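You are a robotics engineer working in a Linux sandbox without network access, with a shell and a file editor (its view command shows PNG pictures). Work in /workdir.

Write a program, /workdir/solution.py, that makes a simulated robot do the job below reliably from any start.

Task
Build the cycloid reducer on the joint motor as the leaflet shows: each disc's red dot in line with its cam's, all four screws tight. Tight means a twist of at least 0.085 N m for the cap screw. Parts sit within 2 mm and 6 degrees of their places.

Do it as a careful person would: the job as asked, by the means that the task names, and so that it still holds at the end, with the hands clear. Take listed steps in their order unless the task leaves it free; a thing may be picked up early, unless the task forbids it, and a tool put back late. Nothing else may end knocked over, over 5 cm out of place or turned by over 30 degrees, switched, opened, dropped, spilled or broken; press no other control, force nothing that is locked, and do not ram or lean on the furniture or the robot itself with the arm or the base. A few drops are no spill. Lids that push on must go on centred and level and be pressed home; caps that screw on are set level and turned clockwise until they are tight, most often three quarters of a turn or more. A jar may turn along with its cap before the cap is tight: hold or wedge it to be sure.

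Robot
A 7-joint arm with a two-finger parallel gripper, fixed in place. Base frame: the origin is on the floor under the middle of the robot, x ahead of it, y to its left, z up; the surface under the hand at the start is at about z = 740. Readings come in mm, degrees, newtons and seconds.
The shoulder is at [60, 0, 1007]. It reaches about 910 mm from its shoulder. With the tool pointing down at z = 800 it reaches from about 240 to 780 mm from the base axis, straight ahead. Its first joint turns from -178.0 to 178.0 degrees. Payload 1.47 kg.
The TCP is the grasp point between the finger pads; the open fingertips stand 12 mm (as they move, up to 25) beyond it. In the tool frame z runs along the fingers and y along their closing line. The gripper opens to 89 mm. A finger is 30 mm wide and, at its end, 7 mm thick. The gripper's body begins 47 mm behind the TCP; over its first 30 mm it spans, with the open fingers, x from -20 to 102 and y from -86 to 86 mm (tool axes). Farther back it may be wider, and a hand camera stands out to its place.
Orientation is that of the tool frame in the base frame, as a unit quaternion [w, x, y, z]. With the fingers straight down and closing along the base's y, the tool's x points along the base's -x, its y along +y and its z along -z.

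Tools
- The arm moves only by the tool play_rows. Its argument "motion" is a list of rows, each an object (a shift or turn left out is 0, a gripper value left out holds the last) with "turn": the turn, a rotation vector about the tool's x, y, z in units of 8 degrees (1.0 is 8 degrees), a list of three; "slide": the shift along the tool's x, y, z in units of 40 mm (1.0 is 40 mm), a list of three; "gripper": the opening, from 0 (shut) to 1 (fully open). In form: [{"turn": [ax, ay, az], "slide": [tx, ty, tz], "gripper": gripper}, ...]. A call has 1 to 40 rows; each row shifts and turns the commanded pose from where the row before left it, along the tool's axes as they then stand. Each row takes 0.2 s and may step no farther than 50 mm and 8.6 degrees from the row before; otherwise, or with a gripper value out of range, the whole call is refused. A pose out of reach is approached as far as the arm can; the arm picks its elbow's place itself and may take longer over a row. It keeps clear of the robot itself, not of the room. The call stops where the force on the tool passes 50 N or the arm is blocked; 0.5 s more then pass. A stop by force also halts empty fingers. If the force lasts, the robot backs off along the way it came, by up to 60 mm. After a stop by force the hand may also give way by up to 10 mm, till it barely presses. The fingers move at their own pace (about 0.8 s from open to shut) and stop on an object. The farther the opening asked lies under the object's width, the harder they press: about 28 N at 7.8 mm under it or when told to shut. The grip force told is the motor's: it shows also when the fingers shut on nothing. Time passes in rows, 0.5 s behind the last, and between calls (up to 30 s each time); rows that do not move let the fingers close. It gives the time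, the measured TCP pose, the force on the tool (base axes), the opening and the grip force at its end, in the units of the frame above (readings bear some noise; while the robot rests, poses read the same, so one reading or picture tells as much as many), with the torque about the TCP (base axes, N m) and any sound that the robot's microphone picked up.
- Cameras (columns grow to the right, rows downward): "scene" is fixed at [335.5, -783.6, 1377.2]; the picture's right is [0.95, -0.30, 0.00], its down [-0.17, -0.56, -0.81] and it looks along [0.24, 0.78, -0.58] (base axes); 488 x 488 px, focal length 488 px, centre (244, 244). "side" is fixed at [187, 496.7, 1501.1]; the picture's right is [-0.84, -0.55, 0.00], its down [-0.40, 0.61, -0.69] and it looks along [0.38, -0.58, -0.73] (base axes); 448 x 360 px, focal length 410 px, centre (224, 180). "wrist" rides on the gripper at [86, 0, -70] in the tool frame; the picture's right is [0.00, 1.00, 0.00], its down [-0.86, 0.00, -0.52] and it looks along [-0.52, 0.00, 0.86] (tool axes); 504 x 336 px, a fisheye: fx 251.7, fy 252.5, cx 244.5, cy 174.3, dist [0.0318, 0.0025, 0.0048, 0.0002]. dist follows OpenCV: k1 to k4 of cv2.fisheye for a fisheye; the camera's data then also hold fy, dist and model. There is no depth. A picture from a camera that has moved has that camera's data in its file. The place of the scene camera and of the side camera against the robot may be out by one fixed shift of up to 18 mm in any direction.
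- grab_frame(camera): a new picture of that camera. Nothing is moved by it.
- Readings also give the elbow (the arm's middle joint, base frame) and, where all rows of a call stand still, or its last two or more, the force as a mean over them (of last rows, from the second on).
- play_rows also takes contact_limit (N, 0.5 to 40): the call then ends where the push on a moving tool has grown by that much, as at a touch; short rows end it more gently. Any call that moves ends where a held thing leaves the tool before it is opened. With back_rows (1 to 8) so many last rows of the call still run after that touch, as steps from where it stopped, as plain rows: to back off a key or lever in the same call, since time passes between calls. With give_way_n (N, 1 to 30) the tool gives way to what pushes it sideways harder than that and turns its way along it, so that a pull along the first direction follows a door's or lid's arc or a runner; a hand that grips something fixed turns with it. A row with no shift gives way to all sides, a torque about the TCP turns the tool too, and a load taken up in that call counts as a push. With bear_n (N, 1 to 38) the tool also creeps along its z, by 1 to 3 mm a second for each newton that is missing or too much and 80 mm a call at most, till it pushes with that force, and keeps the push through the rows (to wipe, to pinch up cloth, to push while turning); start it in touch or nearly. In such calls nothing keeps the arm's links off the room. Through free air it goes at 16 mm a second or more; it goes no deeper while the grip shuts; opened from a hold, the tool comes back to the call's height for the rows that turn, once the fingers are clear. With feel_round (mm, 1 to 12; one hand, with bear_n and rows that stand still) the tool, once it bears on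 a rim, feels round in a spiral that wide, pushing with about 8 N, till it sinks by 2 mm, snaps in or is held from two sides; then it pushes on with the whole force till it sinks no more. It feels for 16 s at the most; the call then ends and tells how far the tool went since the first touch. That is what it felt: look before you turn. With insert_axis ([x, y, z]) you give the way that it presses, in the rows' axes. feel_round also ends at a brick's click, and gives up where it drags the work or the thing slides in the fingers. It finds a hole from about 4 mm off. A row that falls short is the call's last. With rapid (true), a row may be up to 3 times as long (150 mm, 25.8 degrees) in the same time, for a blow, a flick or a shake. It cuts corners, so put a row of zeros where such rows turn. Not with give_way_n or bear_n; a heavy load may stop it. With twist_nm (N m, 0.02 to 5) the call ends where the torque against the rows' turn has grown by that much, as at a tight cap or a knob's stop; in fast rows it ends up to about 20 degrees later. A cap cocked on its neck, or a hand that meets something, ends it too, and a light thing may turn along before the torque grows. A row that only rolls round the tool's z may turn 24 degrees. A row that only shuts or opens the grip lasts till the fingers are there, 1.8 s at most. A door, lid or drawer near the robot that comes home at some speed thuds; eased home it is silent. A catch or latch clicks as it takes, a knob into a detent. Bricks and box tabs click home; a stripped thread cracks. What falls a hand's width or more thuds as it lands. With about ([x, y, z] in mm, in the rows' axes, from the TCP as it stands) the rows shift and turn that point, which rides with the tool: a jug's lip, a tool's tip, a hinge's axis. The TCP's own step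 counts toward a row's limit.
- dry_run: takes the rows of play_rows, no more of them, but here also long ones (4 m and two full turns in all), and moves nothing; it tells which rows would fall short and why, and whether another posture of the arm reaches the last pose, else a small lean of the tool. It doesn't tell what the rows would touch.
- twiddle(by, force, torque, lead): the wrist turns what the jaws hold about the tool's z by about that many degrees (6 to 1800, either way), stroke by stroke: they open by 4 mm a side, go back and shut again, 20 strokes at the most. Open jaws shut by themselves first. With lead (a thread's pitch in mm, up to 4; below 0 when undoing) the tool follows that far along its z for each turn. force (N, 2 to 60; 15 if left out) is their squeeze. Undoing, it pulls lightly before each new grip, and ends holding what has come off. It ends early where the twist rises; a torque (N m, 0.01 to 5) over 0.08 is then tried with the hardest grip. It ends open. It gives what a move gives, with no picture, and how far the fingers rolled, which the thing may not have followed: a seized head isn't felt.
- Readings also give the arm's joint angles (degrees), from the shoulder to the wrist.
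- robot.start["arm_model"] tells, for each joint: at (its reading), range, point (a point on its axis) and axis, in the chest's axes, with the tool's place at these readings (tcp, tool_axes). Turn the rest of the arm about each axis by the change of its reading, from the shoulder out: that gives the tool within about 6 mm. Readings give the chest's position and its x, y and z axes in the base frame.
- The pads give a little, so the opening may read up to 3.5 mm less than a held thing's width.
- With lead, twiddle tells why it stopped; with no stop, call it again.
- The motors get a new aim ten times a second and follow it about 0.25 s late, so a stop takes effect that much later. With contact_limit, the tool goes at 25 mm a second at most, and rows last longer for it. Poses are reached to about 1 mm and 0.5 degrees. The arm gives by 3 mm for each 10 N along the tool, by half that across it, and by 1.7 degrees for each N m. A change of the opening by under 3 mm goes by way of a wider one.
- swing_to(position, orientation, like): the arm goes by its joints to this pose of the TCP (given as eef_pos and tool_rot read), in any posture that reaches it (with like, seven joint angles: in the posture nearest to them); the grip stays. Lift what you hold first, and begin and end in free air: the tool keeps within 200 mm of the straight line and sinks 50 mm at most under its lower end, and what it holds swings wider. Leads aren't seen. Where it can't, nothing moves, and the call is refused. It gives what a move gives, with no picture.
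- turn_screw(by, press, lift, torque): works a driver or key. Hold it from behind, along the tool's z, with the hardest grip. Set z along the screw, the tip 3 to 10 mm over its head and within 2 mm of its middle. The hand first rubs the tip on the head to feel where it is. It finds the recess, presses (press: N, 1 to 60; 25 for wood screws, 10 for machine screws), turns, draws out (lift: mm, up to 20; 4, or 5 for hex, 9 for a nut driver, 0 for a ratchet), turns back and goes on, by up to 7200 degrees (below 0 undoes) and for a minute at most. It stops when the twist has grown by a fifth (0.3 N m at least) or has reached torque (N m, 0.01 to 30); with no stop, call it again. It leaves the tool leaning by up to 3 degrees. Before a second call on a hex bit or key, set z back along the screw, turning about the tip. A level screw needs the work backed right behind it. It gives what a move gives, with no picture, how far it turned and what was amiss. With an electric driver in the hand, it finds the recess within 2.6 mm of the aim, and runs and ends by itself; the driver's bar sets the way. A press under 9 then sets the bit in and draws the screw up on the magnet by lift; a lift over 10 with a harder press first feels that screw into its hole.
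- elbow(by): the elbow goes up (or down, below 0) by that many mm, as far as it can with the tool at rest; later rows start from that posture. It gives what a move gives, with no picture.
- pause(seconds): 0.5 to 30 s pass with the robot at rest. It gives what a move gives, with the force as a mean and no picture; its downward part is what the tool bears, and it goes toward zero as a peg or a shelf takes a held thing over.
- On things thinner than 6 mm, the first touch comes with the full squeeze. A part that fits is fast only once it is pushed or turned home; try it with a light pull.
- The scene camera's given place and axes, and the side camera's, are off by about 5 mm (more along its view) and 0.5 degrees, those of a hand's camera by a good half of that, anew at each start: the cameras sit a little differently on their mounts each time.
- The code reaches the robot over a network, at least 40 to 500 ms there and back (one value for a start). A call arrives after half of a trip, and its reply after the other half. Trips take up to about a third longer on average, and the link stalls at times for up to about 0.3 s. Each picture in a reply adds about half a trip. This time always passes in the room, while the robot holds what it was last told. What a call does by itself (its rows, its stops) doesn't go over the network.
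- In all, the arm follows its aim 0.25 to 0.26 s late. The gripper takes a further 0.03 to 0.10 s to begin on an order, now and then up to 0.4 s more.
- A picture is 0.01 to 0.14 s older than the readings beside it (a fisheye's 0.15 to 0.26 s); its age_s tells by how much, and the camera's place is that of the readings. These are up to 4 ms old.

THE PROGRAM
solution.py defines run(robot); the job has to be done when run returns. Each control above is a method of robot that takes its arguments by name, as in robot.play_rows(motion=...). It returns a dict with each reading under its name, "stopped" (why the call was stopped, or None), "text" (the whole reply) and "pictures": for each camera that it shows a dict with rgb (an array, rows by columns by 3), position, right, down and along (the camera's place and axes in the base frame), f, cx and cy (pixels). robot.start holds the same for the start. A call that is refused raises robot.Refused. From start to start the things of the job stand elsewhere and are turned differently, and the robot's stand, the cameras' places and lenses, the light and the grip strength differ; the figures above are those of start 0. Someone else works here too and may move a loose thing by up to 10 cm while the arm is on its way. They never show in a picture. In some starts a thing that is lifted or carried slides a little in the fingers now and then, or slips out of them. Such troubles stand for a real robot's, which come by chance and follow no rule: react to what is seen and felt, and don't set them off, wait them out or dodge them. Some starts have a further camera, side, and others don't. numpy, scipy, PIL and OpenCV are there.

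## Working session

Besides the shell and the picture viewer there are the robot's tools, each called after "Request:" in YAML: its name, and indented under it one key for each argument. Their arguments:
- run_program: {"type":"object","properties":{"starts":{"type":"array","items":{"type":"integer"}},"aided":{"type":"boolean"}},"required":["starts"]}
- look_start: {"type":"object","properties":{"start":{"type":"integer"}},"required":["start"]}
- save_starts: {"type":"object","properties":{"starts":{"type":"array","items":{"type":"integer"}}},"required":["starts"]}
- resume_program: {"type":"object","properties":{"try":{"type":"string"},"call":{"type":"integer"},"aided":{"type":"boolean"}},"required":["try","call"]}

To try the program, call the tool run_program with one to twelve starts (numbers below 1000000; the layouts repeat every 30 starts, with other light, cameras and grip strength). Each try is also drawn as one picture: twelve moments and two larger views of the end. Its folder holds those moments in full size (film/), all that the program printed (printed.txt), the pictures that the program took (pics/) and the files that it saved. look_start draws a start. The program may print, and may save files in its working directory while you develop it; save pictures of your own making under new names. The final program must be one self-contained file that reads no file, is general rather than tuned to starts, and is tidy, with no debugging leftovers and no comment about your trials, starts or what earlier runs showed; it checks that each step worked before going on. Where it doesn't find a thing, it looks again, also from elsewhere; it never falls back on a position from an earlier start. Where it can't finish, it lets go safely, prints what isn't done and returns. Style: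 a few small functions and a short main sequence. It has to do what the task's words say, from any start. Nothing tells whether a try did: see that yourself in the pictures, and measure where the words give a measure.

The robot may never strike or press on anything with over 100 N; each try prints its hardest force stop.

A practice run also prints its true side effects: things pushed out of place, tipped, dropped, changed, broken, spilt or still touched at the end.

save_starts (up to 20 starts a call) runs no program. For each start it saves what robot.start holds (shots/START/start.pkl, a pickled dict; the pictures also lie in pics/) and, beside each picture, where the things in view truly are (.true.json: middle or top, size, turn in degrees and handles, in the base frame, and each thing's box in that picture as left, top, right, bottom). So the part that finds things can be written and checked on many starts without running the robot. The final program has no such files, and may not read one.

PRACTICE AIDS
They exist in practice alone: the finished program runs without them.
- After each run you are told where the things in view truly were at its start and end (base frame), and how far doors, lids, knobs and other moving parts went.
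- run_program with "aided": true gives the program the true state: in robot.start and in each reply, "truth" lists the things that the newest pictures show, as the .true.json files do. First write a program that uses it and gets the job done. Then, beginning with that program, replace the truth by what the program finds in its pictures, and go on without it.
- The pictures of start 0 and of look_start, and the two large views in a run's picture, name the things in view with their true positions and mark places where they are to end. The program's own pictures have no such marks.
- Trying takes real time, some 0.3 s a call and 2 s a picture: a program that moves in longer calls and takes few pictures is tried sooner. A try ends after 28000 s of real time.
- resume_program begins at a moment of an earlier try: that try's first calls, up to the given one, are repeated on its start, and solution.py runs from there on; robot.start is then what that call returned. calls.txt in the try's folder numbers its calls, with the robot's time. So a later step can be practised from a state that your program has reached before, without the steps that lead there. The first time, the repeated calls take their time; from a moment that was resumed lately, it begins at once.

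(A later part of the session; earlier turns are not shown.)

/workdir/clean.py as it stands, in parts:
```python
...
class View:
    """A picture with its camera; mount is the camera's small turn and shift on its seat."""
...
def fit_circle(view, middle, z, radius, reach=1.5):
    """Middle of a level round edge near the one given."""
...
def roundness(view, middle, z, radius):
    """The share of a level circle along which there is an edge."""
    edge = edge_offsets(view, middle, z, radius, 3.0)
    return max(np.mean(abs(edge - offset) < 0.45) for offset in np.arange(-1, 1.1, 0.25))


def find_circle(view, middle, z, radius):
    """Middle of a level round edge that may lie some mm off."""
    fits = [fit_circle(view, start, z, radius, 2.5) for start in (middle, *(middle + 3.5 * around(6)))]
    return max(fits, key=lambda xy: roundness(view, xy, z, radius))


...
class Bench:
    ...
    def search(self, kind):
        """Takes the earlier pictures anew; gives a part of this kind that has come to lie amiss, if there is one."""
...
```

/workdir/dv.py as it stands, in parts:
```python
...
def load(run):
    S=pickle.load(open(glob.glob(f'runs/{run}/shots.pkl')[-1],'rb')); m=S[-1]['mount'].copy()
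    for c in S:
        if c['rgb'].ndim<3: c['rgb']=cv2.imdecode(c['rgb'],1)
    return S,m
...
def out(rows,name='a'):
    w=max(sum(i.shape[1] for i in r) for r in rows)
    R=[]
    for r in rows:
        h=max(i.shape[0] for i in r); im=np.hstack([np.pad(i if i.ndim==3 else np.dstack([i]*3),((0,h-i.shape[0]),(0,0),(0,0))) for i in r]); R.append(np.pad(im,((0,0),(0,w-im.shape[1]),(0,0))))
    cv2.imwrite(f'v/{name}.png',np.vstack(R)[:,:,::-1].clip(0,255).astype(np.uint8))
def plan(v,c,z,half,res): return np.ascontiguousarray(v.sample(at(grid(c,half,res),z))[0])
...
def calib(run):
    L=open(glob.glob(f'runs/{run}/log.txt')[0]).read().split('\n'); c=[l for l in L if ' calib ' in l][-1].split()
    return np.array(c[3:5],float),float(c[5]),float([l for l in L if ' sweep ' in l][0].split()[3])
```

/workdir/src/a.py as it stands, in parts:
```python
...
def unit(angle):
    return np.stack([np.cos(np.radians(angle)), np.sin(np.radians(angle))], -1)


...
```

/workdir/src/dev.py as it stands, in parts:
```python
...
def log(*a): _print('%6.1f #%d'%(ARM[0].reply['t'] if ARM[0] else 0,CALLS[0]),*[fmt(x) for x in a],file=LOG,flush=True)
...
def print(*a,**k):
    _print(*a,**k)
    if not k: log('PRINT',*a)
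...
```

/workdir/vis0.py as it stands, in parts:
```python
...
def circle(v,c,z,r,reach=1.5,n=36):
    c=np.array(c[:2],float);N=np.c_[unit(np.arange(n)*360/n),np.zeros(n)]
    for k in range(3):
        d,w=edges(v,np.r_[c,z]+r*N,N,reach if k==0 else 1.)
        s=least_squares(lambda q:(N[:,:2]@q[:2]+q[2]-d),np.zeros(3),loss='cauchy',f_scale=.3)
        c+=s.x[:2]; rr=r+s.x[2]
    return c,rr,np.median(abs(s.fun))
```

Request:
run_program:
  starts: [93,96,98,105,121,122,97,124]
  aided: true

```text
start 93: the program ran to its end; ended at 2118 s after 1089 calls; force stops 0; side effects: none; picture: runs/023_start93/film.png
truly, at the start (base frame, mm): brass cam middle [311.0, 683.0, 745.0], turned 114.0 degrees; cycloid disc middle [413.0, 563.0, 745.0], turned -114.0 degrees; black cam middle [403.0, 743.0, 745.0], turned 37.0 degrees; cycloid disc middle [172.0, 706.0, 745.0], turned 79.0 degrees; steel roller middle [429.0, 282.0, 762.0], turned -144.0 degrees; steel roller middle [389.0, 336.0, 762.0], turned 179.0 degrees; steel roller middle [401.0, 268.0, 762.0], turned -121.0 degrees; steel roller middle [329.0, 346.0, 762.0], turned -146.0 degrees; steel roller middle [343.0, 306.0, 762.0], turned 132.0 degrees; steel roller middle [337.0, 650.0, 762.0], turned -69.0 degrees; steel roller middle [491.0, 325.0, 762.0], turned 162.0 degrees; steel roller middle [245.0, 618.0, 762.0], turned -123.0 degrees; output flange middle [479.0, 214.0, 767.0], turned 74.0 degrees; ball bearing middle [602.0, 519.0, 745.0], turned 87.0 degrees; reducer cover middle [600.0, 350.0, 767.0], turned 111.0 degrees; cap screw middle [609.0, 161.0, 772.0], turned -45.0 degrees
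truly, at the end (base frame, mm): brass cam middle [444.0, 414.0, 807.0], turned -45.0 degrees; cycloid disc middle [443.0, 415.0, 807.0], turned -45.0 degrees; black cam middle [442.0, 417.0, 818.0], turned -45.0 degrees; cycloid disc middle [443.0, 416.0, 818.0], turned 135.0 degrees; steel roller middle [418.0, 390.0, 814.0], turned -50.0 degrees; steel roller middle [443.0, 450.0, 814.0], turned 129.0 degrees; steel roller middle [443.0, 380.0, 814.0], turned -162.0 degrees; steel roller middle [478.0, 415.0, 814.0], turned -106.0 degrees; steel roller middle [418.0, 440.0, 814.0], turned 127.0 degrees; steel roller middle [468.0, 440.0, 814.0], turned -14.0 degrees; steel roller middle [408.0, 415.0, 814.0], turned -147.0 degrees; steel roller middle [468.0, 390.0, 814.0], turned -147.0 degrees; output flange middle [443.0, 415.0, 831.0], turned 45.0 degrees; ball bearing middle [443.0, 415.0, 840.0], turned 104.0 degrees; reducer cover middle [443.0, 415.0, 829.0], turned 135.0 degrees; cap screw middle [390.0, 415.0, 823.0], turned -28.0 degrees
The reducer is built.

start 96: the program ran to its end; ended at 1467 s after 920 calls; force stops 0; side effects: none; picture: runs/023_start96/film.png
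truly, at the start (base frame, mm): brass cam middle [264.0, 279.0, 745.0], turned -38.0 degrees; cycloid disc middle [-15.0, 605.0, 745.0], turned 6.0 degrees; black cam middle [528.0, 293.0, 745.0], turned -59.0 degrees; cycloid disc middle [211.0, 571.0, 745.0], turned -138.0 degrees; steel roller middle [259.0, 510.0, 762.0], turned 155.0 degrees; steel roller middle [244.0, 344.0, 762.0], turned 76.0 degrees; steel roller middle [455.0, 325.0, 762.0], turned 159.0 degrees; steel roller middle [303.0, 484.0, 762.0], turned -63.0 degrees; steel roller middle [314.0, 719.0, 762.0], turned -67.0 degrees; steel roller middle [278.0, 317.0, 762.0], turned -152.0 degrees; steel roller middle [267.0, 650.0, 762.0], turned 29.0 degrees; steel roller middle [370.0, 461.0, 762.0], turned 175.0 degrees; output flange middle [340.0, 234.0, 767.0], turned 4.0 degrees; ball bearing middle [412.0, 295.0, 745.0], turned -145.0 degrees; reducer cover middle [492.0, 409.0, 767.0], turned -58.0 degrees; cap screw middle [503.0, 125.0, 772.0], turned -45.0 degrees
truly, at the end (base frame, mm): brass cam middle [338.0, 379.0, 807.0], turned -45.0 degrees; cycloid disc middle [337.0, 381.0, 818.0], turned 135.0 degrees; black cam middle [336.0, 382.0, 818.0], turned -45.0 degrees; cycloid disc middle [337.0, 380.0, 807.0], turned -46.0 degrees; steel roller middle [312.0, 355.0, 814.0], turned -141.0 degrees; steel roller middle [312.0, 405.0, 814.0], turned 61.0 degrees; steel roller middle [455.0, 325.0, 762.0], turned 159.0 degrees; steel roller middle [362.0, 355.0, 814.0], turned -78.0 degrees; steel roller middle [314.0, 719.0, 762.0], turned -67.0 degrees; steel roller middle [278.0, 317.0, 762.0], turned -152.0 degrees; steel roller middle [362.0, 405.0, 814.0], turned 94.0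 degrees; steel roller middle [301.0, 542.0, 762.0], turned -102.0 degrees; output flange middle [340.0, 234.0, 767.0], turned 4.0 degrees; ball bearing middle [412.0, 295.0, 745.0], turned -145.0 degrees; reducer cover middle [492.0, 409.0, 767.0], turned -58.0 degrees; cap screw middle [503.0, 125.0, 772.0], turned -45.0 degrees
Trying again: the roller slipped out of the fingers.
Trying again: the fingers did not get down beside the roller.
Trying again: the grip missed the roller.
Trying again: the grip missed the roller.
Trying again: the grip missed the roller.
Trying again: the grip missed the roller.
Trying again: the grip missed the roller.
Trying again: the grip missed the roller.
Stopped: the roller could not be fitted. Not done: roller, roller, roller, roller, flange, bearing, cover, screw, screw, screw, screw, tightening the screws

start 98: the program ran to its end; ended at 1999 s after 1108 calls; force stops 0; side effects: none; picture: runs/023_start98/film.png
truly, at the start (base frame, mm): brass cam middle [781.0, -93.0, 745.0], turned 150.0 degrees; cycloid disc middle [646.0, 174.0, 745.0], turned -28.0 degrees; black cam middle [711.0, 30.0, 745.0], turned 24.0 degrees; cycloid disc middle [799.0, 249.0, 745.0], turned -179.0 degrees; steel roller middle [446.0, 223.0, 762.0], turned 85.0 degrees; steel roller middle [587.0, 256.0, 762.0], turned -172.0 degrees; steel roller middle [451.0, -143.0, 762.0], turned -153.0 degrees; steel roller middle [710.0, -58.0, 762.0], turned -160.0 degrees; steel roller middle [437.0, 72.0, 762.0], turned -164.0 degrees; steel roller middle [426.0, 104.0, 762.0], turned -15.0 degrees; steel roller middle [746.0, 42.0, 762.0], turned 11.0 degrees; steel roller middle [440.0, 176.0, 762.0], turned -155.0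 degrees; output flange middle [486.0, -93.0, 767.0], turned 0.0 degrees; ball bearing middle [487.0, -2.0, 745.0], turned 12.0 degrees; reducer cover middle [701.0, -202.0, 767.0], turned -14.0 degrees; cap screw middle [544.0, -367.0, 772.0], turned -90.0 degrees
truly, at the end (base frame, mm): brass cam middle [607.0, -72.0, 807.0], turned -90.0 degrees; cycloid disc middle [607.0, -69.0, 818.0], turned 91.0 degrees; black cam middle [607.0, -68.0, 818.0], turned -90.0 degrees; cycloid disc middle [607.0, -71.0, 807.0], turned -90.0 degrees; steel roller middle [607.0, -35.0, 814.0], turned 56.0 degrees; steel roller middle [607.0, -105.0, 814.0], turned 158.0 degrees; steel roller middle [485.0, -202.0, 762.0], turned -103.0 degrees; steel roller middle [642.0, -70.0, 814.0], turned 121.0 degrees; steel roller middle [437.0, 72.0, 762.0], turned -164.0 degrees; steel roller middle [426.0, 104.0, 762.0], turned -15.0 degrees; steel roller middle [572.0, -70.0, 814.0], turned -79.0 degrees; steel roller middle [631.0, -95.0, 814.0], turned -128.0 degrees; output flange middle [487.0, -93.0, 767.0], turned 0.0 degrees; ball bearing middle [487.0, -2.0, 745.0], turned 12.0 degrees; reducer cover middle [701.0, -202.0, 767.0], turned -14.0 degrees; cap screw middle [544.0, -367.0, 772.0], turned -90.0 degrees
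Trying again: the black cam slipped out of the fingers.
Trying again: the roller slipped out of the fingers.
Trying again: the grip missed the roller.
Trying again: the grip missed the roller.
Trying again: the fingers did not get down beside the roller.
Trying again: the grip missed the roller.
Trying again: the grip missed the roller.
Trying again: the grip missed the roller.
Trying again: the fingers did not get down beside the roller.
Stopped: the roller could not be fitted. Not done: roller, roller, roller, flange, bearing, cover, screw, screw, screw, screw, tightening the screws

start 105: the program ran to its end; ended at 1271 s after 612 calls; force stops 0; side effects: none; picture: runs/023_start105/film.png
truly, at the start (base frame, mm): brass cam middle [462.0, 295.0, 745.0], turned 52.0 degrees; cycloid disc middle [749.0, 135.0, 745.0], turned -136.0 degrees; black cam middle [764.0, -188.0, 745.0], turned -97.0 degrees; cycloid disc middle [641.0, 68.0, 745.0], turned -62.0 degrees; steel roller middle [647.0, 235.0, 762.0], turned -131.0 degrees; steel roller middle [586.0, 306.0, 762.0], turned -125.0 degrees; steel roller middle [408.0, -39.0, 762.0], turned -84.0 degrees; steel roller middle [734.0, 3.0, 762.0], turned -153.0 degrees; steel roller middle [771.0, -14.0, 762.0], turned -54.0 degrees; steel roller middle [647.0, -221.0, 762.0], turned -21.0 degrees; steel roller middle [624.0, 0.0, 762.0], turned 53.0 degrees; steel roller middle [459.0, 57.0, 762.0], turned -39.0 degrees; output flange middle [497.0, -28.0, 767.0], turned 46.0 degrees; ball bearing middle [534.0, -209.0, 745.0], turned 130.0 degrees; reducer cover middle [704.0, -310.0, 767.0], turned -99.0 degrees; cap screw middle [544.0, -367.0, 772.0], turned -90.0 degrees
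truly, at the end (base frame, mm): brass cam middle [607.0, -72.0, 807.0], turned -90.0 degrees; cycloid disc middle [749.0, 135.0, 745.0], turned -136.0 degrees; black cam middle [607.0, -68.0, 818.0], turned -90.0 degrees; cycloid disc middle [607.0, -71.0, 807.0], turned -89.0 degrees; steel roller middle [647.0, 235.0, 762.0], turned -131.0 degrees; steel roller middle [586.0, 306.0, 762.0], turned -125.0 degrees; steel roller middle [408.0, -39.0, 762.0], turned -84.0 degrees; steel roller middle [734.0, 3.0, 762.0], turned -153.0 degrees; steel roller middle [771.0, -14.0, 762.0], turned -54.0 degrees; steel roller middle [647.0, -221.0, 762.0], turned -21.0 degrees; steel roller middle [624.0, 0.0, 762.0], turned 53.0 degrees; steel roller middle [459.0, 57.0, 762.0], turned -39.0 degrees; output flange middle [497.0, -28.0, 767.0], turned 46.0 degrees; ball bearing middle [534.0, -209.0, 745.0], turned 130.0 degrees; reducer cover middle [704.0, -310.0, 767.0], turned -99.0 degrees; cap screw middle [544.0, -367.0, 772.0], turned -90.0 degrees
Trying again: the black cam is not turned right.
Trying again: the fingers did not get down beside the black cam.
Trying again: the fingers did not get down beside the black cam.
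Trying again: the fingers did not get down beside the black cam.
Trying again: the fingers did not get down beside the black cam.
Trying again: the fingers did not get down beside the black cam.
Trying again: the fingers did not get down beside the black cam.
Trying again: the fingers did not get down beside the black cam.
Stopped: the black cam could not be fitted. Not done: black cam, disc, roller, roller, roller, roller, roller, roller, roller, roller, flange, bearing, cover, screw, screw, screw, screw, tightening the screws

start 121: the program ran to its end; ended at 1877 s after 950 calls; force stops 0; side effects: none; picture: runs/023_start121/film.png
truly, at the start (base frame, mm): brass cam middle [175.0, 600.0, 745.0], turned 102.0 degrees; cycloid disc middle [232.0, 267.0, 745.0], turned -40.0 degrees; black cam middle [282.0, 680.0, 745.0], turned 156.0 degrees; cycloid disc middle [-32.0, 533.0, 745.0], turned 120.0 degrees; steel roller middle [359.0, 556.0, 762.0], turned -152.0 degrees; steel roller middle [332.0, 250.0, 762.0], turned 133.0 degrees; steel roller middle [279.0, 316.0, 762.0], turned -149.0 degrees; steel roller middle [109.0, 398.0, 762.0], turned -28.0 degrees; steel roller middle [222.0, 634.0, 762.0], turned 170.0 degrees; steel roller middle [251.0, 438.0, 762.0], turned -81.0 degrees; steel roller middle [109.0, 634.0, 762.0], turned -17.0 degrees; steel roller middle [484.0, 421.0, 762.0], turned -155.0 degrees; output flange middle [607.0, 65.0, 767.0], turned -16.0 degrees; ball bearing middle [425.0, 494.0, 745.0], turned 97.0 degrees; reducer cover middle [533.0, 312.0, 767.0], turned -44.0 degrees; cap screw middle [503.0, 125.0, 772.0], turned -45.0 degrees
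truly, at the end (base frame, mm): brass cam middle [338.0, 379.0, 807.0], turned -45.0 degrees; cycloid disc middle [338.0, 379.0, 807.0], turned -45.0 degrees; black cam middle [336.0, 382.0, 818.0], turned -45.0 degrees; cycloid disc middle [337.0, 381.0, 818.0], turned 135.0 degrees; steel roller middle [362.0, 355.0, 814.0], turned -167.0 degrees; steel roller middle [302.0, 380.0, 814.0], turned -176.0 degrees; steel roller middle [313.0, 404.0, 814.0], turned -166.0 degrees; steel roller middle [337.0, 345.0, 814.0], turned -107.0 degrees; steel roller middle [372.0, 380.0, 814.0], turned 180.0 degrees; steel roller middle [362.0, 404.0, 814.0], turned -16.0 degrees; steel roller middle [337.0, 415.0, 814.0], turned -105.0 degrees; steel roller middle [312.0, 355.0, 814.0], turned -60.0 degrees; output flange middle [337.0, 380.0, 831.0], turned 44.0 degrees; ball bearing middle [338.0, 380.0, 840.0], turned 100.0 degrees; reducer cover middle [338.0, 380.0, 829.0], turned -45.0 degrees; cap screw middle [284.0, 380.0, 823.0], turned -24.0 degrees
The reducer is built.

start 122: the program ran to its end; ended at 1751 s after 988 calls; force stops 0; side effects: none; picture: runs/023_start122/film.png
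truly, at the start (base frame, mm): brass cam middle [550.0, 217.0, 745.0], turned 31.0 degrees; cycloid disc middle [343.0, 713.0, 745.0], turned 24.0 degrees; black cam middle [281.0, 204.0, 745.0], turned -57.0 degrees; cycloid disc middle [479.0, 546.0, 745.0], turned 7.0 degrees; steel roller middle [495.0, 359.0, 762.0], turned -43.0 degrees; steel roller middle [239.0, 380.0, 762.0], turned -149.0 degrees; steel roller middle [541.0, 433.0, 762.0], turned -40.0 degrees; steel roller middle [297.0, 344.0, 762.0], turned 119.0 degrees; steel roller middle [498.0, 463.0, 762.0], turned 121.0 degrees; steel roller middle [501.0, 298.0, 762.0], turned -134.0 degrees; steel roller middle [583.0, 495.0, 762.0], turned 8.0 degrees; steel roller middle [550.0, 579.0, 762.0], turned -177.0 degrees; output flange middle [571.0, 276.0, 767.0], turned -88.0 degrees; ball bearing middle [352.0, 201.0, 745.0], turned 6.0 degrees; reducer cover middle [506.0, 74.0, 767.0], turned 3.0 degrees; cap screw middle [344.0, 33.0, 772.0], turned -90.0 degrees
truly, at the end (base frame, mm): cycloid disc middle [408.0, 331.0, 818.0], turned 89.0 degrees; black cam middle [407.0, 332.0, 818.0], turned -90.0 degrees; cycloid disc middle [407.0, 329.0, 807.0], turned -90.0 degrees; steel roller middle [407.0, 295.0, 814.0], turned -82.0 degrees; steel roller middle [239.0, 380.0, 762.0], turned -149.0 degrees; steel roller middle [407.0, 365.0, 814.0], turned -79.0 degrees; steel roller middle [442.0, 330.0, 814.0], turned 149.0 degrees; steel roller middle [372.0, 330.0, 814.0], turned 162.0 degrees; steel roller middle [621.0, -21.0, 762.0], turned 179.0 degrees; steel roller middle [583.0, 495.0, 762.0], turned 8.0 degrees; steel roller middle [550.0, 579.0, 762.0], turned -177.0 degrees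; output flange middle [572.0, 275.0, 767.0], turned -88.0 degrees; ball bearing middle [352.0, 201.0, 745.0], turned 6.0 degrees; reducer cover middle [506.0, 74.0, 767.0], turned 3.0 degrees; cap screw middle [344.0, 33.0, 772.0], turned -90.0 degrees; cap screw middle [344.0, 77.0, 772.0], turned -90.0 degrees
Trying again: the roller slipped out of the fingers.
Trying again: the grip missed the roller.
Trying again: the grip missed the roller.
Trying again: the grip missed the roller.
Trying again: the grip missed the roller.
Trying again: the grip missed the roller.
Trying again: the grip missed the roller.
Trying again: the grip missed the roller.
Stopped: the roller could not be fitted. Not done: roller, roller, roller, roller, flange, bearing, cover, screw, screw, screw, screw, tightening the screws

start 97: the program ran to its end; ended at 3613 s after 1874 calls; force stops 0; side effects: none; picture: runs/023_start97/film.png
truly, at the start (base frame, mm): brass cam middle [384.0, 160.0, 745.0], turned -94.0 degrees; cycloid disc middle [637.0, -161.0, 745.0], turned -33.0 degrees; black cam middle [538.0, -277.0, 745.0], turned 76.0 degrees; cycloid disc middle [400.0, 296.0, 745.0], turned 121.0 degrees; steel roller middle [597.0, 16.0, 746.0], turned 167.0 degrees; steel roller middle [582.0, 56.0, 746.0], turned 16.0 degrees; steel roller middle [379.0, 46.0, 762.0], turned 77.0 degrees; steel roller middle [491.0, 264.0, 762.0], turned -59.0 degrees; steel roller middle [573.0, 309.0, 762.0], turned 79.0 degrees; steel roller middle [640.0, 94.0, 762.0], turned 7.0 degrees; steel roller middle [576.0, 212.0, 762.0], turned -146.0 degrees; steel roller middle [658.0, 138.0, 762.0], turned -148.0 degrees; output flange middle [416.0, -220.0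, 767.0], turned -146.0 degrees; ball bearing middle [433.0, -451.0, 745.0], turned 25.0 degrees; reducer cover middle [414.0, -56.0, 767.0], turned 4.0 degrees; cap screw middle [494.0, -367.0, 772.0], turned -90.0 degrees
truly, at the end (base frame, mm): brass cam middle [557.0, -72.0, 807.0], turned -90.0 degrees; cycloid disc middle [557.0, -70.0, 818.0], turned 90.0 degrees; black cam middle [557.0, -68.0, 818.0], turned -90.0 degrees; cycloid disc middle [557.0, -71.0, 807.0], turned -90.0 degrees; steel roller middle [532.0, -95.0, 814.0], turned -111.0 degrees; steel roller middle [581.0, -45.0, 814.0], turned -16.0 degrees; steel roller middle [532.0, -45.0, 814.0], turned -90.0 degrees; steel roller middle [582.0, -95.0, 814.0], turned -43.0 degrees; steel roller middle [557.0, -35.0, 814.0], turned 50.0 degrees; steel roller middle [557.0, -105.0, 814.0], turned -4.0 degrees; steel roller middle [522.0, -70.0, 814.0], turned 104.0 degrees; steel roller middle [592.0, -70.0, 814.0], turned 112.0 degrees; output flange middle [557.0, -70.0, 831.0], turned -89.0 degrees; ball bearing middle [557.0, -70.0, 840.0], turned 67.0 degrees; reducer cover middle [557.0, -70.0, 829.0], turned 0.0 degrees; cap screw middle [520.0, -33.0, 823.0], turned -66.0 degrees
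Trying again: the grip missed the black cam.
Trying again: the grip missed the black cam.
Trying again: the roller slipped out of the fingers.
Trying again: the grip missed the roller.
Trying again: the roller slipped out of the fingers.
Trying again: the grip missed the roller.
The reducer is built.

start 124: the program ran to its end; ended at 2153 s after 966 calls; force stops 0; side effects: none; picture: runs/023_start124/film.png
truly, at the start (base frame, mm): brass cam middle [439.0, 204.0, 745.0], turned -11.0 degrees; cycloid disc middle [636.0, 144.0, 745.0], turned -166.0 degrees; black cam middle [527.0, 12.0, 745.0], turned 7.0 degrees; cycloid disc middle [457.0, -45.0, 745.0], turned 26.0 degrees; steel roller middle [502.0, 235.0, 766.0], turned 91.0 degrees; steel roller middle [756.0, 164.0, 762.0], turned 25.0 degrees; steel roller middle [605.0, 307.0, 762.0], turned 123.0 degrees; steel roller middle [626.0, 40.0, 762.0], turned 121.0 degrees; steel roller middle [463.0, 267.0, 762.0], turned 107.0 degrees; steel roller middle [678.0, 260.0, 762.0], turned -108.0 degrees; steel roller middle [599.0, 258.0, 762.0], turned 95.0 degrees; steel roller middle [702.0, 73.0, 762.0], turned 114.0 degrees; output flange middle [552.0, -219.0, 767.0], turned -73.0 degrees; ball bearing middle [444.0, -240.0, 745.0], turned 34.0 degrees; reducer cover middle [678.0, -213.0, 767.0], turned 32.0 degrees; cap screw middle [544.0, -367.0, 772.0], turned -90.0 degrees
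truly, at the end (base frame, mm): brass cam middle [607.0, -72.0, 807.0], turned -90.0 degrees; cycloid disc middle [607.0, -71.0, 807.0], turned -90.0 degrees; black cam middle [607.0, -68.0, 818.0], turned -89.0 degrees; cycloid disc middle [607.0, -69.0, 818.0], turned 90.0 degrees; steel roller middle [582.0, -45.0, 814.0], turned 101.0 degrees; steel roller middle [642.0, -70.0, 814.0], turned -65.0 degrees; steel roller middle [607.0, -35.0, 814.0], turned 94.0 degrees; steel roller middle [632.0, -95.0, 814.0], turned 166.0 degrees; steel roller middle [631.0, -45.0, 814.0], turned 33.0 degrees; steel roller middle [582.0, -95.0, 814.0], turned -173.0 degrees; steel roller middle [607.0, -105.0, 814.0], turned 65.0 degrees; steel roller middle [572.0, -70.0, 814.0], turned 14.0 degrees; output flange middle [607.0, -70.0, 831.0], turned -90.0 degrees; ball bearing middle [608.0, -70.0, 840.0], turned 58.0 degrees; reducer cover middle [607.0, -70.0, 829.0], turned 0.0 degrees; cap screw middle [570.0, -33.0, 823.0], turned -68.0 degrees
The reducer is built.
```

```bash
cd /workdir; for s in 96 122; do echo == $s; awk '/SLIP/{f=1} f' runs/023_start$s/log.txt | cut -c1-210 | grep -v -e ' free ' -e unwind -e 'chart' -e 'SLIP truth' | head -48; done
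```

```text
== 96
 619.1 #441 SLIP roller [371.8 461.2 926.8] fit
 619.1 #442 PRINT Trying again: the roller slipped out of the fingers.
 668.0 #488   stray (roller [340.0 481.3] 749.3 142.1 89) 0.56 true [-0.0 0.7 746.0] -128.0 90 (739.0 753.0)
 668.0 #488   search roller True shot 110
 668.0 #488   pose [321.5 495.7 771.4] rel -100 t 48 21 stand -42
 710.3 #497   held (roller 12.0 [15.5 0.1 48.8] 359.9 stand -42) w 12.0 [-63.0 -66.0 125.0 87.0 7.0 65.0 110.0]
 710.3 #497   pose [324.8 541.5 786.8] rel -64 t -42 24.0
 719.8 #502     touch [326.1 541.4 786.0] F [-0.1 0.0 0.8]
 724.9 #504   set down [303.7 541.5]
 800.2 #553   stray (roller [321.4 400.8] 816.7 66.2 20.3) 0.26 true [-9.4 4.2 814.0] 61.0 0 (792.0 836.0)
 800.2 #553   search roller True shot 133
 800.2 #553   pose [319.6 396.7 848.4] rel 9 t 0 21 stand -20.3
 825.9 #561     touch [320.3 397.5 861.1] F [-1.0 0.0 1.1]
 827.5 #561 ! pick Mishap('the fingers did not get down beside the roller')
 827.5 #561 PRINT Trying again: the fingers did not get down beside the roller.
 903.2 #610   stray (roller [319.3 397.0] 825.7 66.0 24.4) 0.28 true [-7.3 8.0 814.0] 61.0 0 (792.0 836.0)
 903.2 #610   search roller True shot 156
 903.2 #610   pose [315.3 388.0 861.1] rel 9 t 35 21 stand 10.6
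 932.6 #620 ! pick Mishap('the grip missed the roller')
 932.6 #620 PRINT Trying again: the grip missed the roller.
1010.1 #669   stray (roller [570.7 154.2] 838.4 -35.9 12.8) 0.23 true [-115.7 170.8 762.0] 159.0 0 (740.0 784.0)
1010.1 #669   search roller True shot 179
1010.1 #669   pose [570.7 154.2 874.3] rel 27 t 0 21 stand 0
1039.4 #679 ! pick Mishap('the grip missed the roller')
1039.4 #679 PRINT Trying again: the grip missed the roller.
1114.4 #728   stray (roller [569.0 152.0] 835.4 -14.6 11.4) 0.31 true [-114.0 173.0 762.0] 159.0 0 (740.0 784.0)
1114.4 #728   search roller True shot 202
1114.4 #728   pose [569.0 152.0 871.3] rel 19 t 0 21 stand 0
1141.5 #736     touch [569.0 151.2 876.1] F [-0.2 -1.2 -0.1]
1145.9 #739 ! pick Mishap('the grip missed the roller')
1145.9 #739 PRINT Trying again: the grip missed the roller.
1222.4 #788   stray (roller [569.1 145.6] 839.6 51.4 2.6) 0.33 true [-114.1 179.4 762.0] 159.0 0 (740.0 784.0)
1222.4 #788   search roller True shot 225
1222.4 #788   pose [569.1 145.6 875.6] rel 15 t 0 21 stand 0
1253.2 #798 ! pick Mishap('the grip missed the roller')
1253.2 #798 PRINT Trying again: the grip missed the roller.
1326.1 #847   stray (roller [616.4 195.1] 838.2 132.0 17.6) 0.30 true [-161.4 129.9 762.0] 159.0 0 (740.0 784.0)
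1326.1 #847   search roller True shot 248
1326.1 #847   pose [616.4 195.1 874.1] rel 3 t 0 21 stand 0
1352.6 #855     touch [617.4 195.8 877.6] F [1.1 -0.8 0.6]
1357.4 #858 ! pick Mishap('the grip missed the roller')
1357.4 #858 PRINT Trying again: the grip missed the roller.
1432.7 #907   stray (roller [569.0 148.5] 836.3 1.7 5.4) 0.30 true [-114.0 176.5 762.0] 159.0 0 (740.0 784.0)
1432.7 #907   search roller True shot 271
1432.7 #907   pose [569.0 148.5 872.2] rel 15 t 0 21 stand 0
1460.4 #915     touch [570.9 148.8 876.0] F [-0.9 -0.6 0.5]
1465.1 #918 ! pick Mishap('the grip missed the roller')
1465.1 #918 PRINT Trying again: the grip missed the roller.
== 122
 722.0 #457 SLIP roller [500.1 299.4 926.1] fit
 722.0 #458 PRINT Trying again: the roller slipped out of the fingers.
 778.2 #504   stray (roller [517.8 291.3] 748.0 157.5 89) 0.54 true [-0.8 -0.3 746.0] -113.0 90 (739.0 753.0)
 778.2 #504   search roller True shot 114
 778.2 #504   pose [521.5 289.7 767.6] rel -55 t 0 21 lay -1
 821.4 #513   held (roller 11.9 [-26.8 -0.1 20.6] 179.7 lay -1) w 11.9 [20.0 31.0 13.0 110.0 -10.0 40.0 61.0]
 821.4 #513   pose [628.9 -3.3 766.2] rel -140 t -1 23.9
 831.9 #518     touch [629.5 -2.3 768.4] F [0.2 0.3 0.8]
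 837.0 #520   set down [632.8 -0.0]
 894.8 #566   stray (roller [633.8 0.8] 748.1 -138.9 89) 0.57 true [0.2 0.2 746.0] 130.0 90 (739.0 753.0)
 894.8 #566   search roller True shot 136
 894.8 #566   pose [616.1 -14.6 770.2] rel 43 t 48 21 stand -42
 936.6 #572   held (roller 11.9 [15.9 -0.2 47.1] 0.4 stand -42) w 11.9 [110.0 -57.0 -122.0 132.0 -4.0 -6.0 -71.0]
 936.6 #572   pose [617.6 1.4 785.8] rel 100 t -42 23.9
 947.8 #577     touch [617.3 0.8 786.0] F [0.0 -0.7 0.3]
 953.0 #579   set down [620.8 -18.0]
1039.4 #628   stray (roller [409.2 3.6] 847.9 129.8 12.6) 0.24 true [211.8 -24.6 762.0] 179.0 0 (740.0 784.0)
1039.4 #628   search roller True shot 159
1039.4 #628   pose [409.2 3.6 883.8] rel -1 t 0 21 stand 0
1065.2 #637 ! pick Mishap('the grip missed the roller')
1065.2 #637 PRINT Trying again: the grip missed the roller.
1150.0 #686   stray (roller [475.9 -4.5] 842.2 41.2 18.1) 0.24 true [145.1 -16.5 762.0] 179.0 0 (740.0 784.0)
1150.0 #686   search roller True shot 182
1150.0 #686   pose [475.9 -4.5 878.1] rel 2 t 0 21 stand 0
1180.4 #694 ! pick Mishap('the grip missed the roller')
1180.4 #694 PRINT Trying again: the grip missed the roller.
1264.9 #743   stray (roller [408.6 -4.3] 839.9 -146.5 2.2) 0.27 true [212.4 -16.7 762.0] 179.0 0 (740.0 784.0)
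1264.9 #743   search roller True shot 205
1264.9 #743   pose [408.6 -4.3 875.9] rel 4 t 0 21 stand 0
1296.8 #753 ! pick Mishap('the grip missed the roller')
1296.8 #753 PRINT Trying again: the grip missed the roller.
1388.4 #806   REJECT roller [398.8 10.5] shot 228 true [222.2 -31.5 762.0] 179.0 0 (740.0 784.0)
1388.4 #806   stray (roller [406.9 6.4] 845.8 129.6 13.0) 0.36 true [214.1 -27.4 762.0] 179.0 0 (740.0 784.0)
1388.4 #806   search roller True shot 229
1388.4 #806   pose [406.9 6.4 881.8] rel -1 t 0 21 stand 0
1418.6 #816 ! pick Mishap('the grip missed the roller')
1418.6 #816 PRINT Trying again: the grip missed the roller.
1505.5 #865   stray (roller [406.2 8.0] 841.0 131.0 15.2) 0.35 true [214.8 -29.0 762.0] 179.0 0 (740.0 784.0)
1505.5 #865   search roller True shot 252
1505.5 #865   pose [406.2 8.0 877.0] rel -10 t 0 21 stand 0
1530.3 #873 ! pick Mishap('the grip missed the roller')
1530.3 #873 PRINT Trying again: the grip missed the roller.
1617.3 #922   stray (roller [405.9 0.0] 839.4 -155.3 1.6) 0.38 true [215.1 -21.0 762.0] 179.0 0 (740.0 784.0)
1617.3 #922   search roller True shot 275
1617.3 #922   pose [405.9 0.0 875.3] rel -15 t 0 21 stand 0
1642.5 #930 ! pick Mishap('the grip missed the roller')
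1642.5 #930 PRINT Trying again: the grip missed the roller.
1723.8 #979   stray (roller [407.0 8.6] 840.6 125.1 14.1) 0.34 true [214.0 -29.6 762.0] 179.0 0 (740.0 784.0)
```

```bash
cd /workdir && for s in 98 97; do echo == $s; grep -e SLIP -e stray -e PRINT -e 'pose.*\(stand\|lay\)' -e REJECT -e 'set down' -e FIT runs/023_start$s/log.txt | grep -v 'SLIP truth' | cut -c1-170 | head -64; done
```

```text
== 98
 131.2 #70   pose [785.9 -94.3 770.0] rel -3 t 15 29 stand 15
 157.4 #85   set down [517.5 -203.3]
 218.2 #121 FIT brass_cam
 238.1 #135   pose [805.9 252.0 767.3] rel 8 t 25 68.3 stand 25
 265.6 #152   set down [519.0 318.7]
 330.4 #194 FIT disc
 366.1 #220 SLIP black_cam [708.4 29.0 895.8] fit
 366.1 #221 PRINT Trying again: the black cam slipped out of the fingers.
 450.9 #270   stray (black_cam [689.2 -71.3] 745.7 -141.4 2.7) 0.20 true [0.8 13.3 745.0] 63.0 0 (740.0 751.0)
 532.4 #311 FIT black_cam
 611.1 #362 FIT disc
 669.7 #398 FIT roller
 732.3 #438 FIT roller
 795.0 #479 FIT roller
 854.4 #516 FIT roller
 911.1 #552 FIT roller
 944.6 #578 SLIP roller [449.0 -146.8 927.6] fit
 944.6 #579 PRINT Trying again: the roller slipped out of the fingers.
1003.3 #625   stray (roller [450.8 -101.9] 748.3 -57.5 89) 0.40 true [1.2 1.9 746.0] -146.0 90 (738.0 754.0)
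1003.3 #625   pose [443.2 -106.7 766.2] rel 48 t 0 53 lay 0
1059.7 #641   set down [487.5 -203.3]
1119.5 #687   stray (roller [486.6 -203.6] 747.8 -28.2 89) 0.51 true [1.4 0.6 746.0] -119.0 90 (738.0 754.0)
1119.5 #687   pose [465.9 -192.5 770.4] rel -3 t 48 21 stand -41
1179.6 #703   set down [487.5 -203.3]
1266.8 #752   stray (roller [605.8 -64.1] 823.6 -119.7 26.6) 0.26 true [1.2 29.1 814.0] 56.0 0 (792.0 836.0)
1266.8 #752   pose [610.9 -55.1 858.8] rel -114 t 35 21 stand 8.4
1301.2 #762 PRINT Trying again: the grip missed the roller.
1389.7 #811   stray (roller [485.5 -194.3] 794.4 -98.7 34.7) 0.25 true [-0.5 -7.7 762.0] -103.0 0 (740.0 784.0)
1389.7 #811   pose [485.3 -195.9 824.5] rel -74 t 0 21 stand -34.7
1421.5 #820 PRINT Trying again: the grip missed the roller.
1508.5 #869   stray (roller [654.1 -391.0] 846.2 -173.9 89) 0.27 true [-169.1 189.0 762.0] -103.0 0 (740.0 784.0)
1508.5 #869   pose [672.2 -389.1 868.9] rel 39 t 15 21 lay 14
1535.4 #877 PRINT Trying again: the fingers did not get down beside the roller.
1620.9 #926   stray (roller [610.5 -394.0] 839.0 -56.5 13.0) 0.23 true [-125.5 192.0 762.0] -103.0 0 (740.0 784.0)
1620.9 #926   pose [610.5 -394.0 874.9] rel 29 t 0 21 stand 0
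1650.8 #933 PRINT Trying again: the grip missed the roller.
1737.0 #982   stray (roller [605.1 -399.0] 843.8 -38.1 3.9) 0.36 true [-120.1 197.0 762.0] -103.0 0 (740.0 784.0)
1737.0 #982   pose [605.1 -399.0 879.8] rel -2 t 0 21 stand 0
1770.0 #992 PRINT Trying again: the grip missed the roller.
1853.8 #1041   stray (roller [605.1 -399.7] 837.8 -46.3 8.5) 0.34 true [-120.1 197.7 762.0] -103.0 0 (740.0 784.0)
1853.8 #1041   pose [605.1 -399.7 873.7] rel 20 t 0 21 stand 0
1885.3 #1051 PRINT Trying again: the grip missed the roller.
1969.3 #1100   stray (roller [655.9 -391.3] 843.7 -175.4 89) 0.32 true [-170.9 189.3 762.0] -103.0 0 (740.0 784.0)
1969.3 #1100   pose [673.9 -389.8 866.5] rel 37 t 15 21 lay 14
1994.9 #1106 PRINT Trying again: the fingers did not get down beside the roller.
1994.9 #1106 PRINT Stopped: the roller could not be fitted. Not done: roller, roller, roller, flange, bearing, cover, screw, screw, screw, screw, tightening the screws
== 97
 167.7 #101 FIT brass_cam
 238.7 #150 FIT disc
 269.0 #175 PRINT Trying again: the grip missed the black cam.
 345.9 #224   stray (black_cam [502.5 -221.3] 754.2 -76.0 14.7) 0.23 true [-6.5 -9.7 745.0] 76.0 0 (740.0 751.0)
 345.9 #224   pose [502.5 -221.3 776.2] rel 1 t 0 29 stand 0
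 373.6 #235 PRINT Trying again: the grip missed the black cam.
 452.1 #284   stray (black_cam [504.0 -221.3] 754.1 -79.5 16.9) 0.21 true [-8.0 -9.7 745.0] 76.0 0 (740.0 750.0)
 524.8 #324 FIT black_cam
 593.0 #373 FIT disc
 649.7 #414 FIT roller
 707.0 #452 FIT roller
 762.7 #490 FIT roller
 819.0 #528 FIT roller
 874.9 #570 FIT roller
 903.7 #593 SLIP roller [377.9 43.7 926.8] fit
 903.7 #594 PRINT Trying again: the roller slipped out of the fingers.
 952.2 #640   stray (roller [364.6 52.4] 746.9 119.0 89) 0.41 true [-1.6 0.6 746.0] 32.0 90 (738.0 754.0)
 952.2 #640   pose [353.2 72.9 769.0] rel -75 t 48 21 stand -42
1007.7 #654   set down [603.0 165.7]
1088.5 #703   stray (roller [602.5 158.2] 795.0 94.8 34.7) 0.32 true [-0.5 8.8 762.0] 81.0 0 (740.0 784.0)
1088.5 #703   pose [602.3 159.8 825.1] rel 78 t 0 21 stand -34.7
1121.8 #714 PRINT Trying again: the grip missed the roller.
1200.7 #763   stray (roller [600.7 176.1] 769.9 96.7 35.9) 0.32 true [1.3 -9.1 762.0] 81.0 0 (740.0 784.0)
1200.7 #763   pose [600.5 177.5 799.9] rel 79 t 0 21 stand -35.9
1247.6 #780   set down [603.0 177.7]
1299.1 #826   stray (roller [597.3 180.5] 747.3 -41.4 89) 0.57 true [-0.3 0.5 746.0] -132.0 90 (740.0 752.0)
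1299.1 #826   pose [579.7 196.0 769.9] rel -62 t 48 21 stand -41
1352.7 #839   set down [603.0 191.2]
1429.3 #888   stray (roller [602.0 200.1] 771.2 96.5 37.2) 0.32 true [1.0 -8.1 762.0] 144.0 180 (740.0 784.0)
1429.3 #888   pose [601.8 201.3 801.0] rel 76 t 0 21 stand -37.2
1474.1 #905   set down [604.5 200.2]
1524.2 #951   stray (roller [607.0 199.7] 747.7 78.2 89) 0.55 true [0.0 1.3 746.0] 167.0 90 (738.0 754.0)
1524.2 #951   pose [602.2 176.7 770.3] rel 60 t 48 21 stand -41
1568.7 #961 SLIP roller [602.0 176.5 917.3] set_down
1568.7 #962 PRINT Trying again: the roller slipped out of the fingers.
1619.1 #1008   stray (roller [601.5 198.3] 747.9 93.9 89) 0.56 true [-0.5 0.7 746.0] -177.0 90 (738.0 754.0)
1619.1 #1008   pose [603.1 174.8 770.4] rel 76 t 48 21 stand -41
1675.5 #1021   set down [603.0 174.7]
1752.0 #1070   stray (roller [602.7 167.2] 794.2 98.9 37.8) 0.33 true [-0.7 8.8 762.0] 28.0 180 (740.0 784.0)
1752.0 #1070   pose [602.6 168.2 823.9] rel 82 t 0 21 stand -37.8
1777.6 #1079 PRINT Trying again: the grip missed the roller.
1856.7 #1128   stray (roller [600.6 185.1] 770.5 97.0 37.6) 0.32 true [1.4 -9.1 762.0] 28.0 180 (740.0 784.0)
1856.7 #1128   pose [600.5 186.2 800.2] rel 78 t 0 21 stand -37.6
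1899.7 #1145   set down [603.0 186.7]
1949.5 #1191   stray (roller [604.9 188.8] 747.5 -38.0 89) 0.57 true [0.1 0.2 746.0] -129.0 90 (739.0 753.0)
1949.5 #1191   pose [586.4 203.2 770.0] rel -59 t 48 21 stand -41
2006.1 #1204   set down [604.5 201.7]
2083.5 #1253   stray (roller [603.7 207.6] 772.5 93.7 38.5) 0.32 true [0.3 -7.6 762.0] -18.0 0 (740.0 784.0)
2083.5 #1253   pose [603.7 208.5 802.1] rel 73 t 0 21 stand -38.5
2122.6 #1269   set down [604.5 207.7]
2172.6 #1315   stray (roller [603.4 196.5] 747.6 81.4 89) 0.55 true [-0.4 1.5 746.0] -10.0 90 (738.0 754.0)
2172.6 #1315   pose [599.9 173.2 770.2] rel 64 t 48 21 stand -41
2228.9 #1328   set down [603.0 173.2]
2279.9 #1362 FIT roller
2291.1 #1373   pose [574.4 77.4 768.3] rel -84 t 48 21 stand -42
2320.8 #1389   set down [603.0 126.7]
2369.2 #1422 FIT roller
2380.5 #1433   pose [601.6 36.9 768.3] rel -109 t 48 21 stand -42
2410.1 #1449   set down [604.5 78.7]
2459.5 #1482 FIT roller
2514.3 #1525 FIT flange
2566.3 #1563 FIT bearing
2621.5 #1602 FIT cover
2720.1 #1643 FIT screw
```

```bash
cd /workdir && awk '/FIT disc/{f=1} f' runs/023_start105/log.txt | cut -c1-200 | grep -v -e unwind -e 'chart' | head -50
```

```text
 293.5 #149 FIT disc
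 310.2 #160   round [762.3 -188.1] shot 45 bla[1.5 0.0]2.2
 314.9 #163   find black_cam [763.5 -188.0] 82.6 shot 47 true [0.5 0.0 745.0] -97.0 0 (740.0 750.0)
 314.9 #163   pose [768.4 -189.5 770.0] rel -2 t 15 29 stand 15
 321.7 #167     free [767.9 -188.5 780.3] F [0.3 0.1 -0.1]
 329.6 #172     free [767.7 -189.5 770.1] F [0.3 0.2 -0.3]
 332.7 #173   held (black_cam 19.9 [-12.0 -0.0 27.4] 100.2 stand 15) w 19.9 [-6.0 57.0 -13.0 70.0 15.0 40.0 -5.0]
 332.7 #173   pose [651.3 86.4 769.6] rel -8 t 15 31.9
 338.8 #177     free [650.3 86.6 780.0] F [0.8 0.4 -0.6]
 342.1 #178     touch [650.8 86.8 769.9] F [-0.7 0.8 0.8]
 347.6 #180   set down [646.8 86.4]
 353.5 #185   round [646.8 86.4] shot 48 bla[0.0 0.0]1.9
 358.0 #188   find black_cam [646.8 86.7] 100.5 shot 50 true [0.2 0.3 745.0] -79.0 0 (740.0 750.0)
 358.0 #188   pose [646.8 86.7 767.0] rel 2 t 0 29 fit 0
 363.8 #192     free [645.9 88.5 777.7] F [0.7 0.6 0.5]
 370.9 #197     free [646.1 86.9 766.6] F [0.5 -0.1 0.4]
 374.2 #198   held (black_cam 20.2 [0.9 0.0 26.4] 89.6 fit 0) w 20.2 [16.0 39.0 -9.0 97.0 9.0 45.0 -8.0]
 377.7 #201     free [605.1 -69.3 862.4] F [0.1 0.4 0.1]
 384.6 #206     touch [606.2 -68.3 838.8] F [0.1 -0.6 1.2]
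 388.6 #206   sink [0.3 -0.0 0.0] rel 7
 394.7 #211   seated [-0.1 -2.3] 91.0 shot 51 true [0.2 0.3 818.0] -90.0 0 (812.0 823.0)
 397.2 #212 PRINT Trying again: the black cam is not turned right.
 493.4 #261   stray (black_cam [606.9 -72.0] 807.1 -114.3 42.6) 0.48 true [0.1 4.0 818.0] -90.0 0 (812.0 823.0)
 493.4 #261   search black_cam True shot 75
 493.4 #261   pose [608.7 -67.9 830.7] rel -107 t 35 29 stand -7.6
 520.5 #265     free [609.5 -67.8 848.1] F [0.6 -0.5 -0.3]
 527.5 #270     touch [608.9 -67.4 841.4] F [-0.8 0.4 2.2]
 529.3 #270 ! pick Mishap('the fingers did not get down beside the black cam')
 529.3 #270 PRINT Trying again: the fingers did not get down beside the black cam.
 626.5 #319   REJECT screw [649.8 -533.1] shot 97 true [-105.8 166.1 772.0] -90.0 0 (744.0 800.0)
 626.5 #319   stray (black_cam [606.8 -71.5] 807.4 -116.4 48.0) 0.48 true [0.2 3.5 818.0] -90.0 0 (812.0 823.0)
 626.5 #319   search black_cam True shot 98
 626.5 #319   pose [608.8 -67.4 831.0] rel -109 t 35 29 stand -13.0
 648.0 #323     free [608.0 -68.4 847.7] F [-0.3 0.0 0.6]
 655.1 #328     touch [609.1 -67.8 841.5] F [-0.6 0.1 -0.1]
 656.8 #328 ! pick Mishap('the fingers did not get down beside the black cam')
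 656.8 #328 PRINT Trying again: the fingers did not get down beside the black cam.
 724.6 #374   stray (black_cam [607.5 -70.9] 808.2 -156.9 3.7) 0.48 true [-0.5 2.9 818.0] -90.0 0 (812.0 823.0)
 724.6 #374   search black_cam True shot 120
 724.6 #374   pose [607.5 -70.9 830.2] rel 0 t 0 29 stand 0
 758.3 #377     free [607.1 -70.8 841.6] F [0.3 -1.0 -0.4]
 764.3 #381     touch [608.3 -71.4 837.5] F [-0.1 0.0 0.0]
 766.1 #381 ! pick Mishap('the fingers did not get down beside the black cam')
 766.1 #381 PRINT Trying again: the fingers did not get down beside the black cam.
 867.5 #434   REJECT screw [565.8 -531.6] shot 143 true [-21.8 164.6 772.0] -90.0 0 (744.0 800.0)
 867.5 #434   stray (black_cam [606.3 -70.6] 807.4 -113.3 48.1) 0.48 true [0.7 2.6 818.0] -90.0 0 (812.0 823.0)
 867.5 #434   search black_cam True shot 144
 867.5 #434   pose [608.1 -66.4 830.9] rel -106 t 35 29 stand -13.1
 891.1 #438     free [607.2 -66.4 845.9] F [-0.1 -0.7 -0.4]
 898.2 #443     touch [608.8 -66.0 841.4] F [-0.1 -0.8 1.6]
```

```bash
cd /workdir && grep -h seated runs/023_*/log.txt | awk '{print}' | cut -c1-120 | python3 -c "
import sys,re
for l in sys.stdin:
    m=re.search(r'seated \[(\S+) (\S+)\] (\S+) shot (\d+) true \[(\S+) (\S+) (\S+)\] (\S+)',l)
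    if m:
        dx,dy,t,sh,tx,ty,tz,ty2=map(float,m.groups()); e=((dx-tx)**2+(dy-ty)**2)**.5
        print('%.0f:%.1f/%.1f'%(tz,e,(t-ty2+45)%90-45),end='  ')
"; cat > t27.py <<'E'
from dv import *
rows=[]
for s in (105,93,96,98,121,122):
    run=f'023_start{s}'; S,m=load(run); M,T,way=calib(run)
    L=[l for l in open(f'runs/{run}/log.txt') if 'seated' in l and ' 818.0]' in l][0].split('shot')[1].split()[0]
    c=S[int(L)]; v=View(c,m,c['width']); xy=M-2*unit(T)
    im=plan(v,xy,821.9,20,0.125).clip(0,255).astype(np.uint8)
    for p,col in ((find_circle(v,xy,821.9,10),(255,0,0)),(fit_circle(v,xy,821.9,10),(0,255,0))):
        cv2.circle(im,tuple(np.int32((p-xy+20)*8)),80,col,1); print(s,p-xy,roundness(v,p,821.9,10))
    rows.append(im)
out([rows[:3],rows[3:]])
E
python3 t27.py
```

```text
807:0.6/0.5  807:0.4/0.4  818:2.6/1.0  807:1.1/-2.6  807:0.6/-1.1  807:1.9/0.3  818:0.1/-0.3  818:0.2/-0.1  829:0.5/0.1  807:0.6/-0.6  807:0.3/0.6  807:1.6/0.4  818:0.3/0.0  818:0.5/0.4  818:1.4/0.4  807:0.4/-0.8  807:1.4/-0.2  818:0.9/-2.0  818:0.4/-0.1  829:0.7/-0.2  807:0.9/0.7  807:2.1/-0.1  818:1.0/0.2  818:1.1/-0.6  818:1.3/0.5  829:0.9/-0.4  807:0.9/0.3  807:0.6/0.5  807:1.1/-0.6  818:0.1/0.5  818:0.9/0.7  807:0.7/-0.4  807:1.9/-0.3  818:0.5/0.1  818:1.1/-0.1  829:0.8/0.3  807:0.5/0.2  807:1.5/-0.6  818:1.0/0.3  818:1.6/0.0  105 [-0.11 -2.3 ] 0.7222222222222222
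105 [-0.24  0.1 ] 0.6111111111111112
93 [-0.13 -0.26] 0.7777777777777778
93 [-0.12 -0.27] 0.7777777777777778
96 [ 0.09 -0.11] 0.75
96 [ 0.09 -0.12] 0.75
98 [-0.64  0.22] 0.6944444444444444
98 [-0.64  0.22] 0.6944444444444444
121 [-0.1 -0.2] 0.6388888888888888
121 [-0.1 -0.2] 0.6388888888888888
122 [-0.35 -0.25] 0.6944444444444444
122 [-0.34 -0.24] 0.6944444444444444
```

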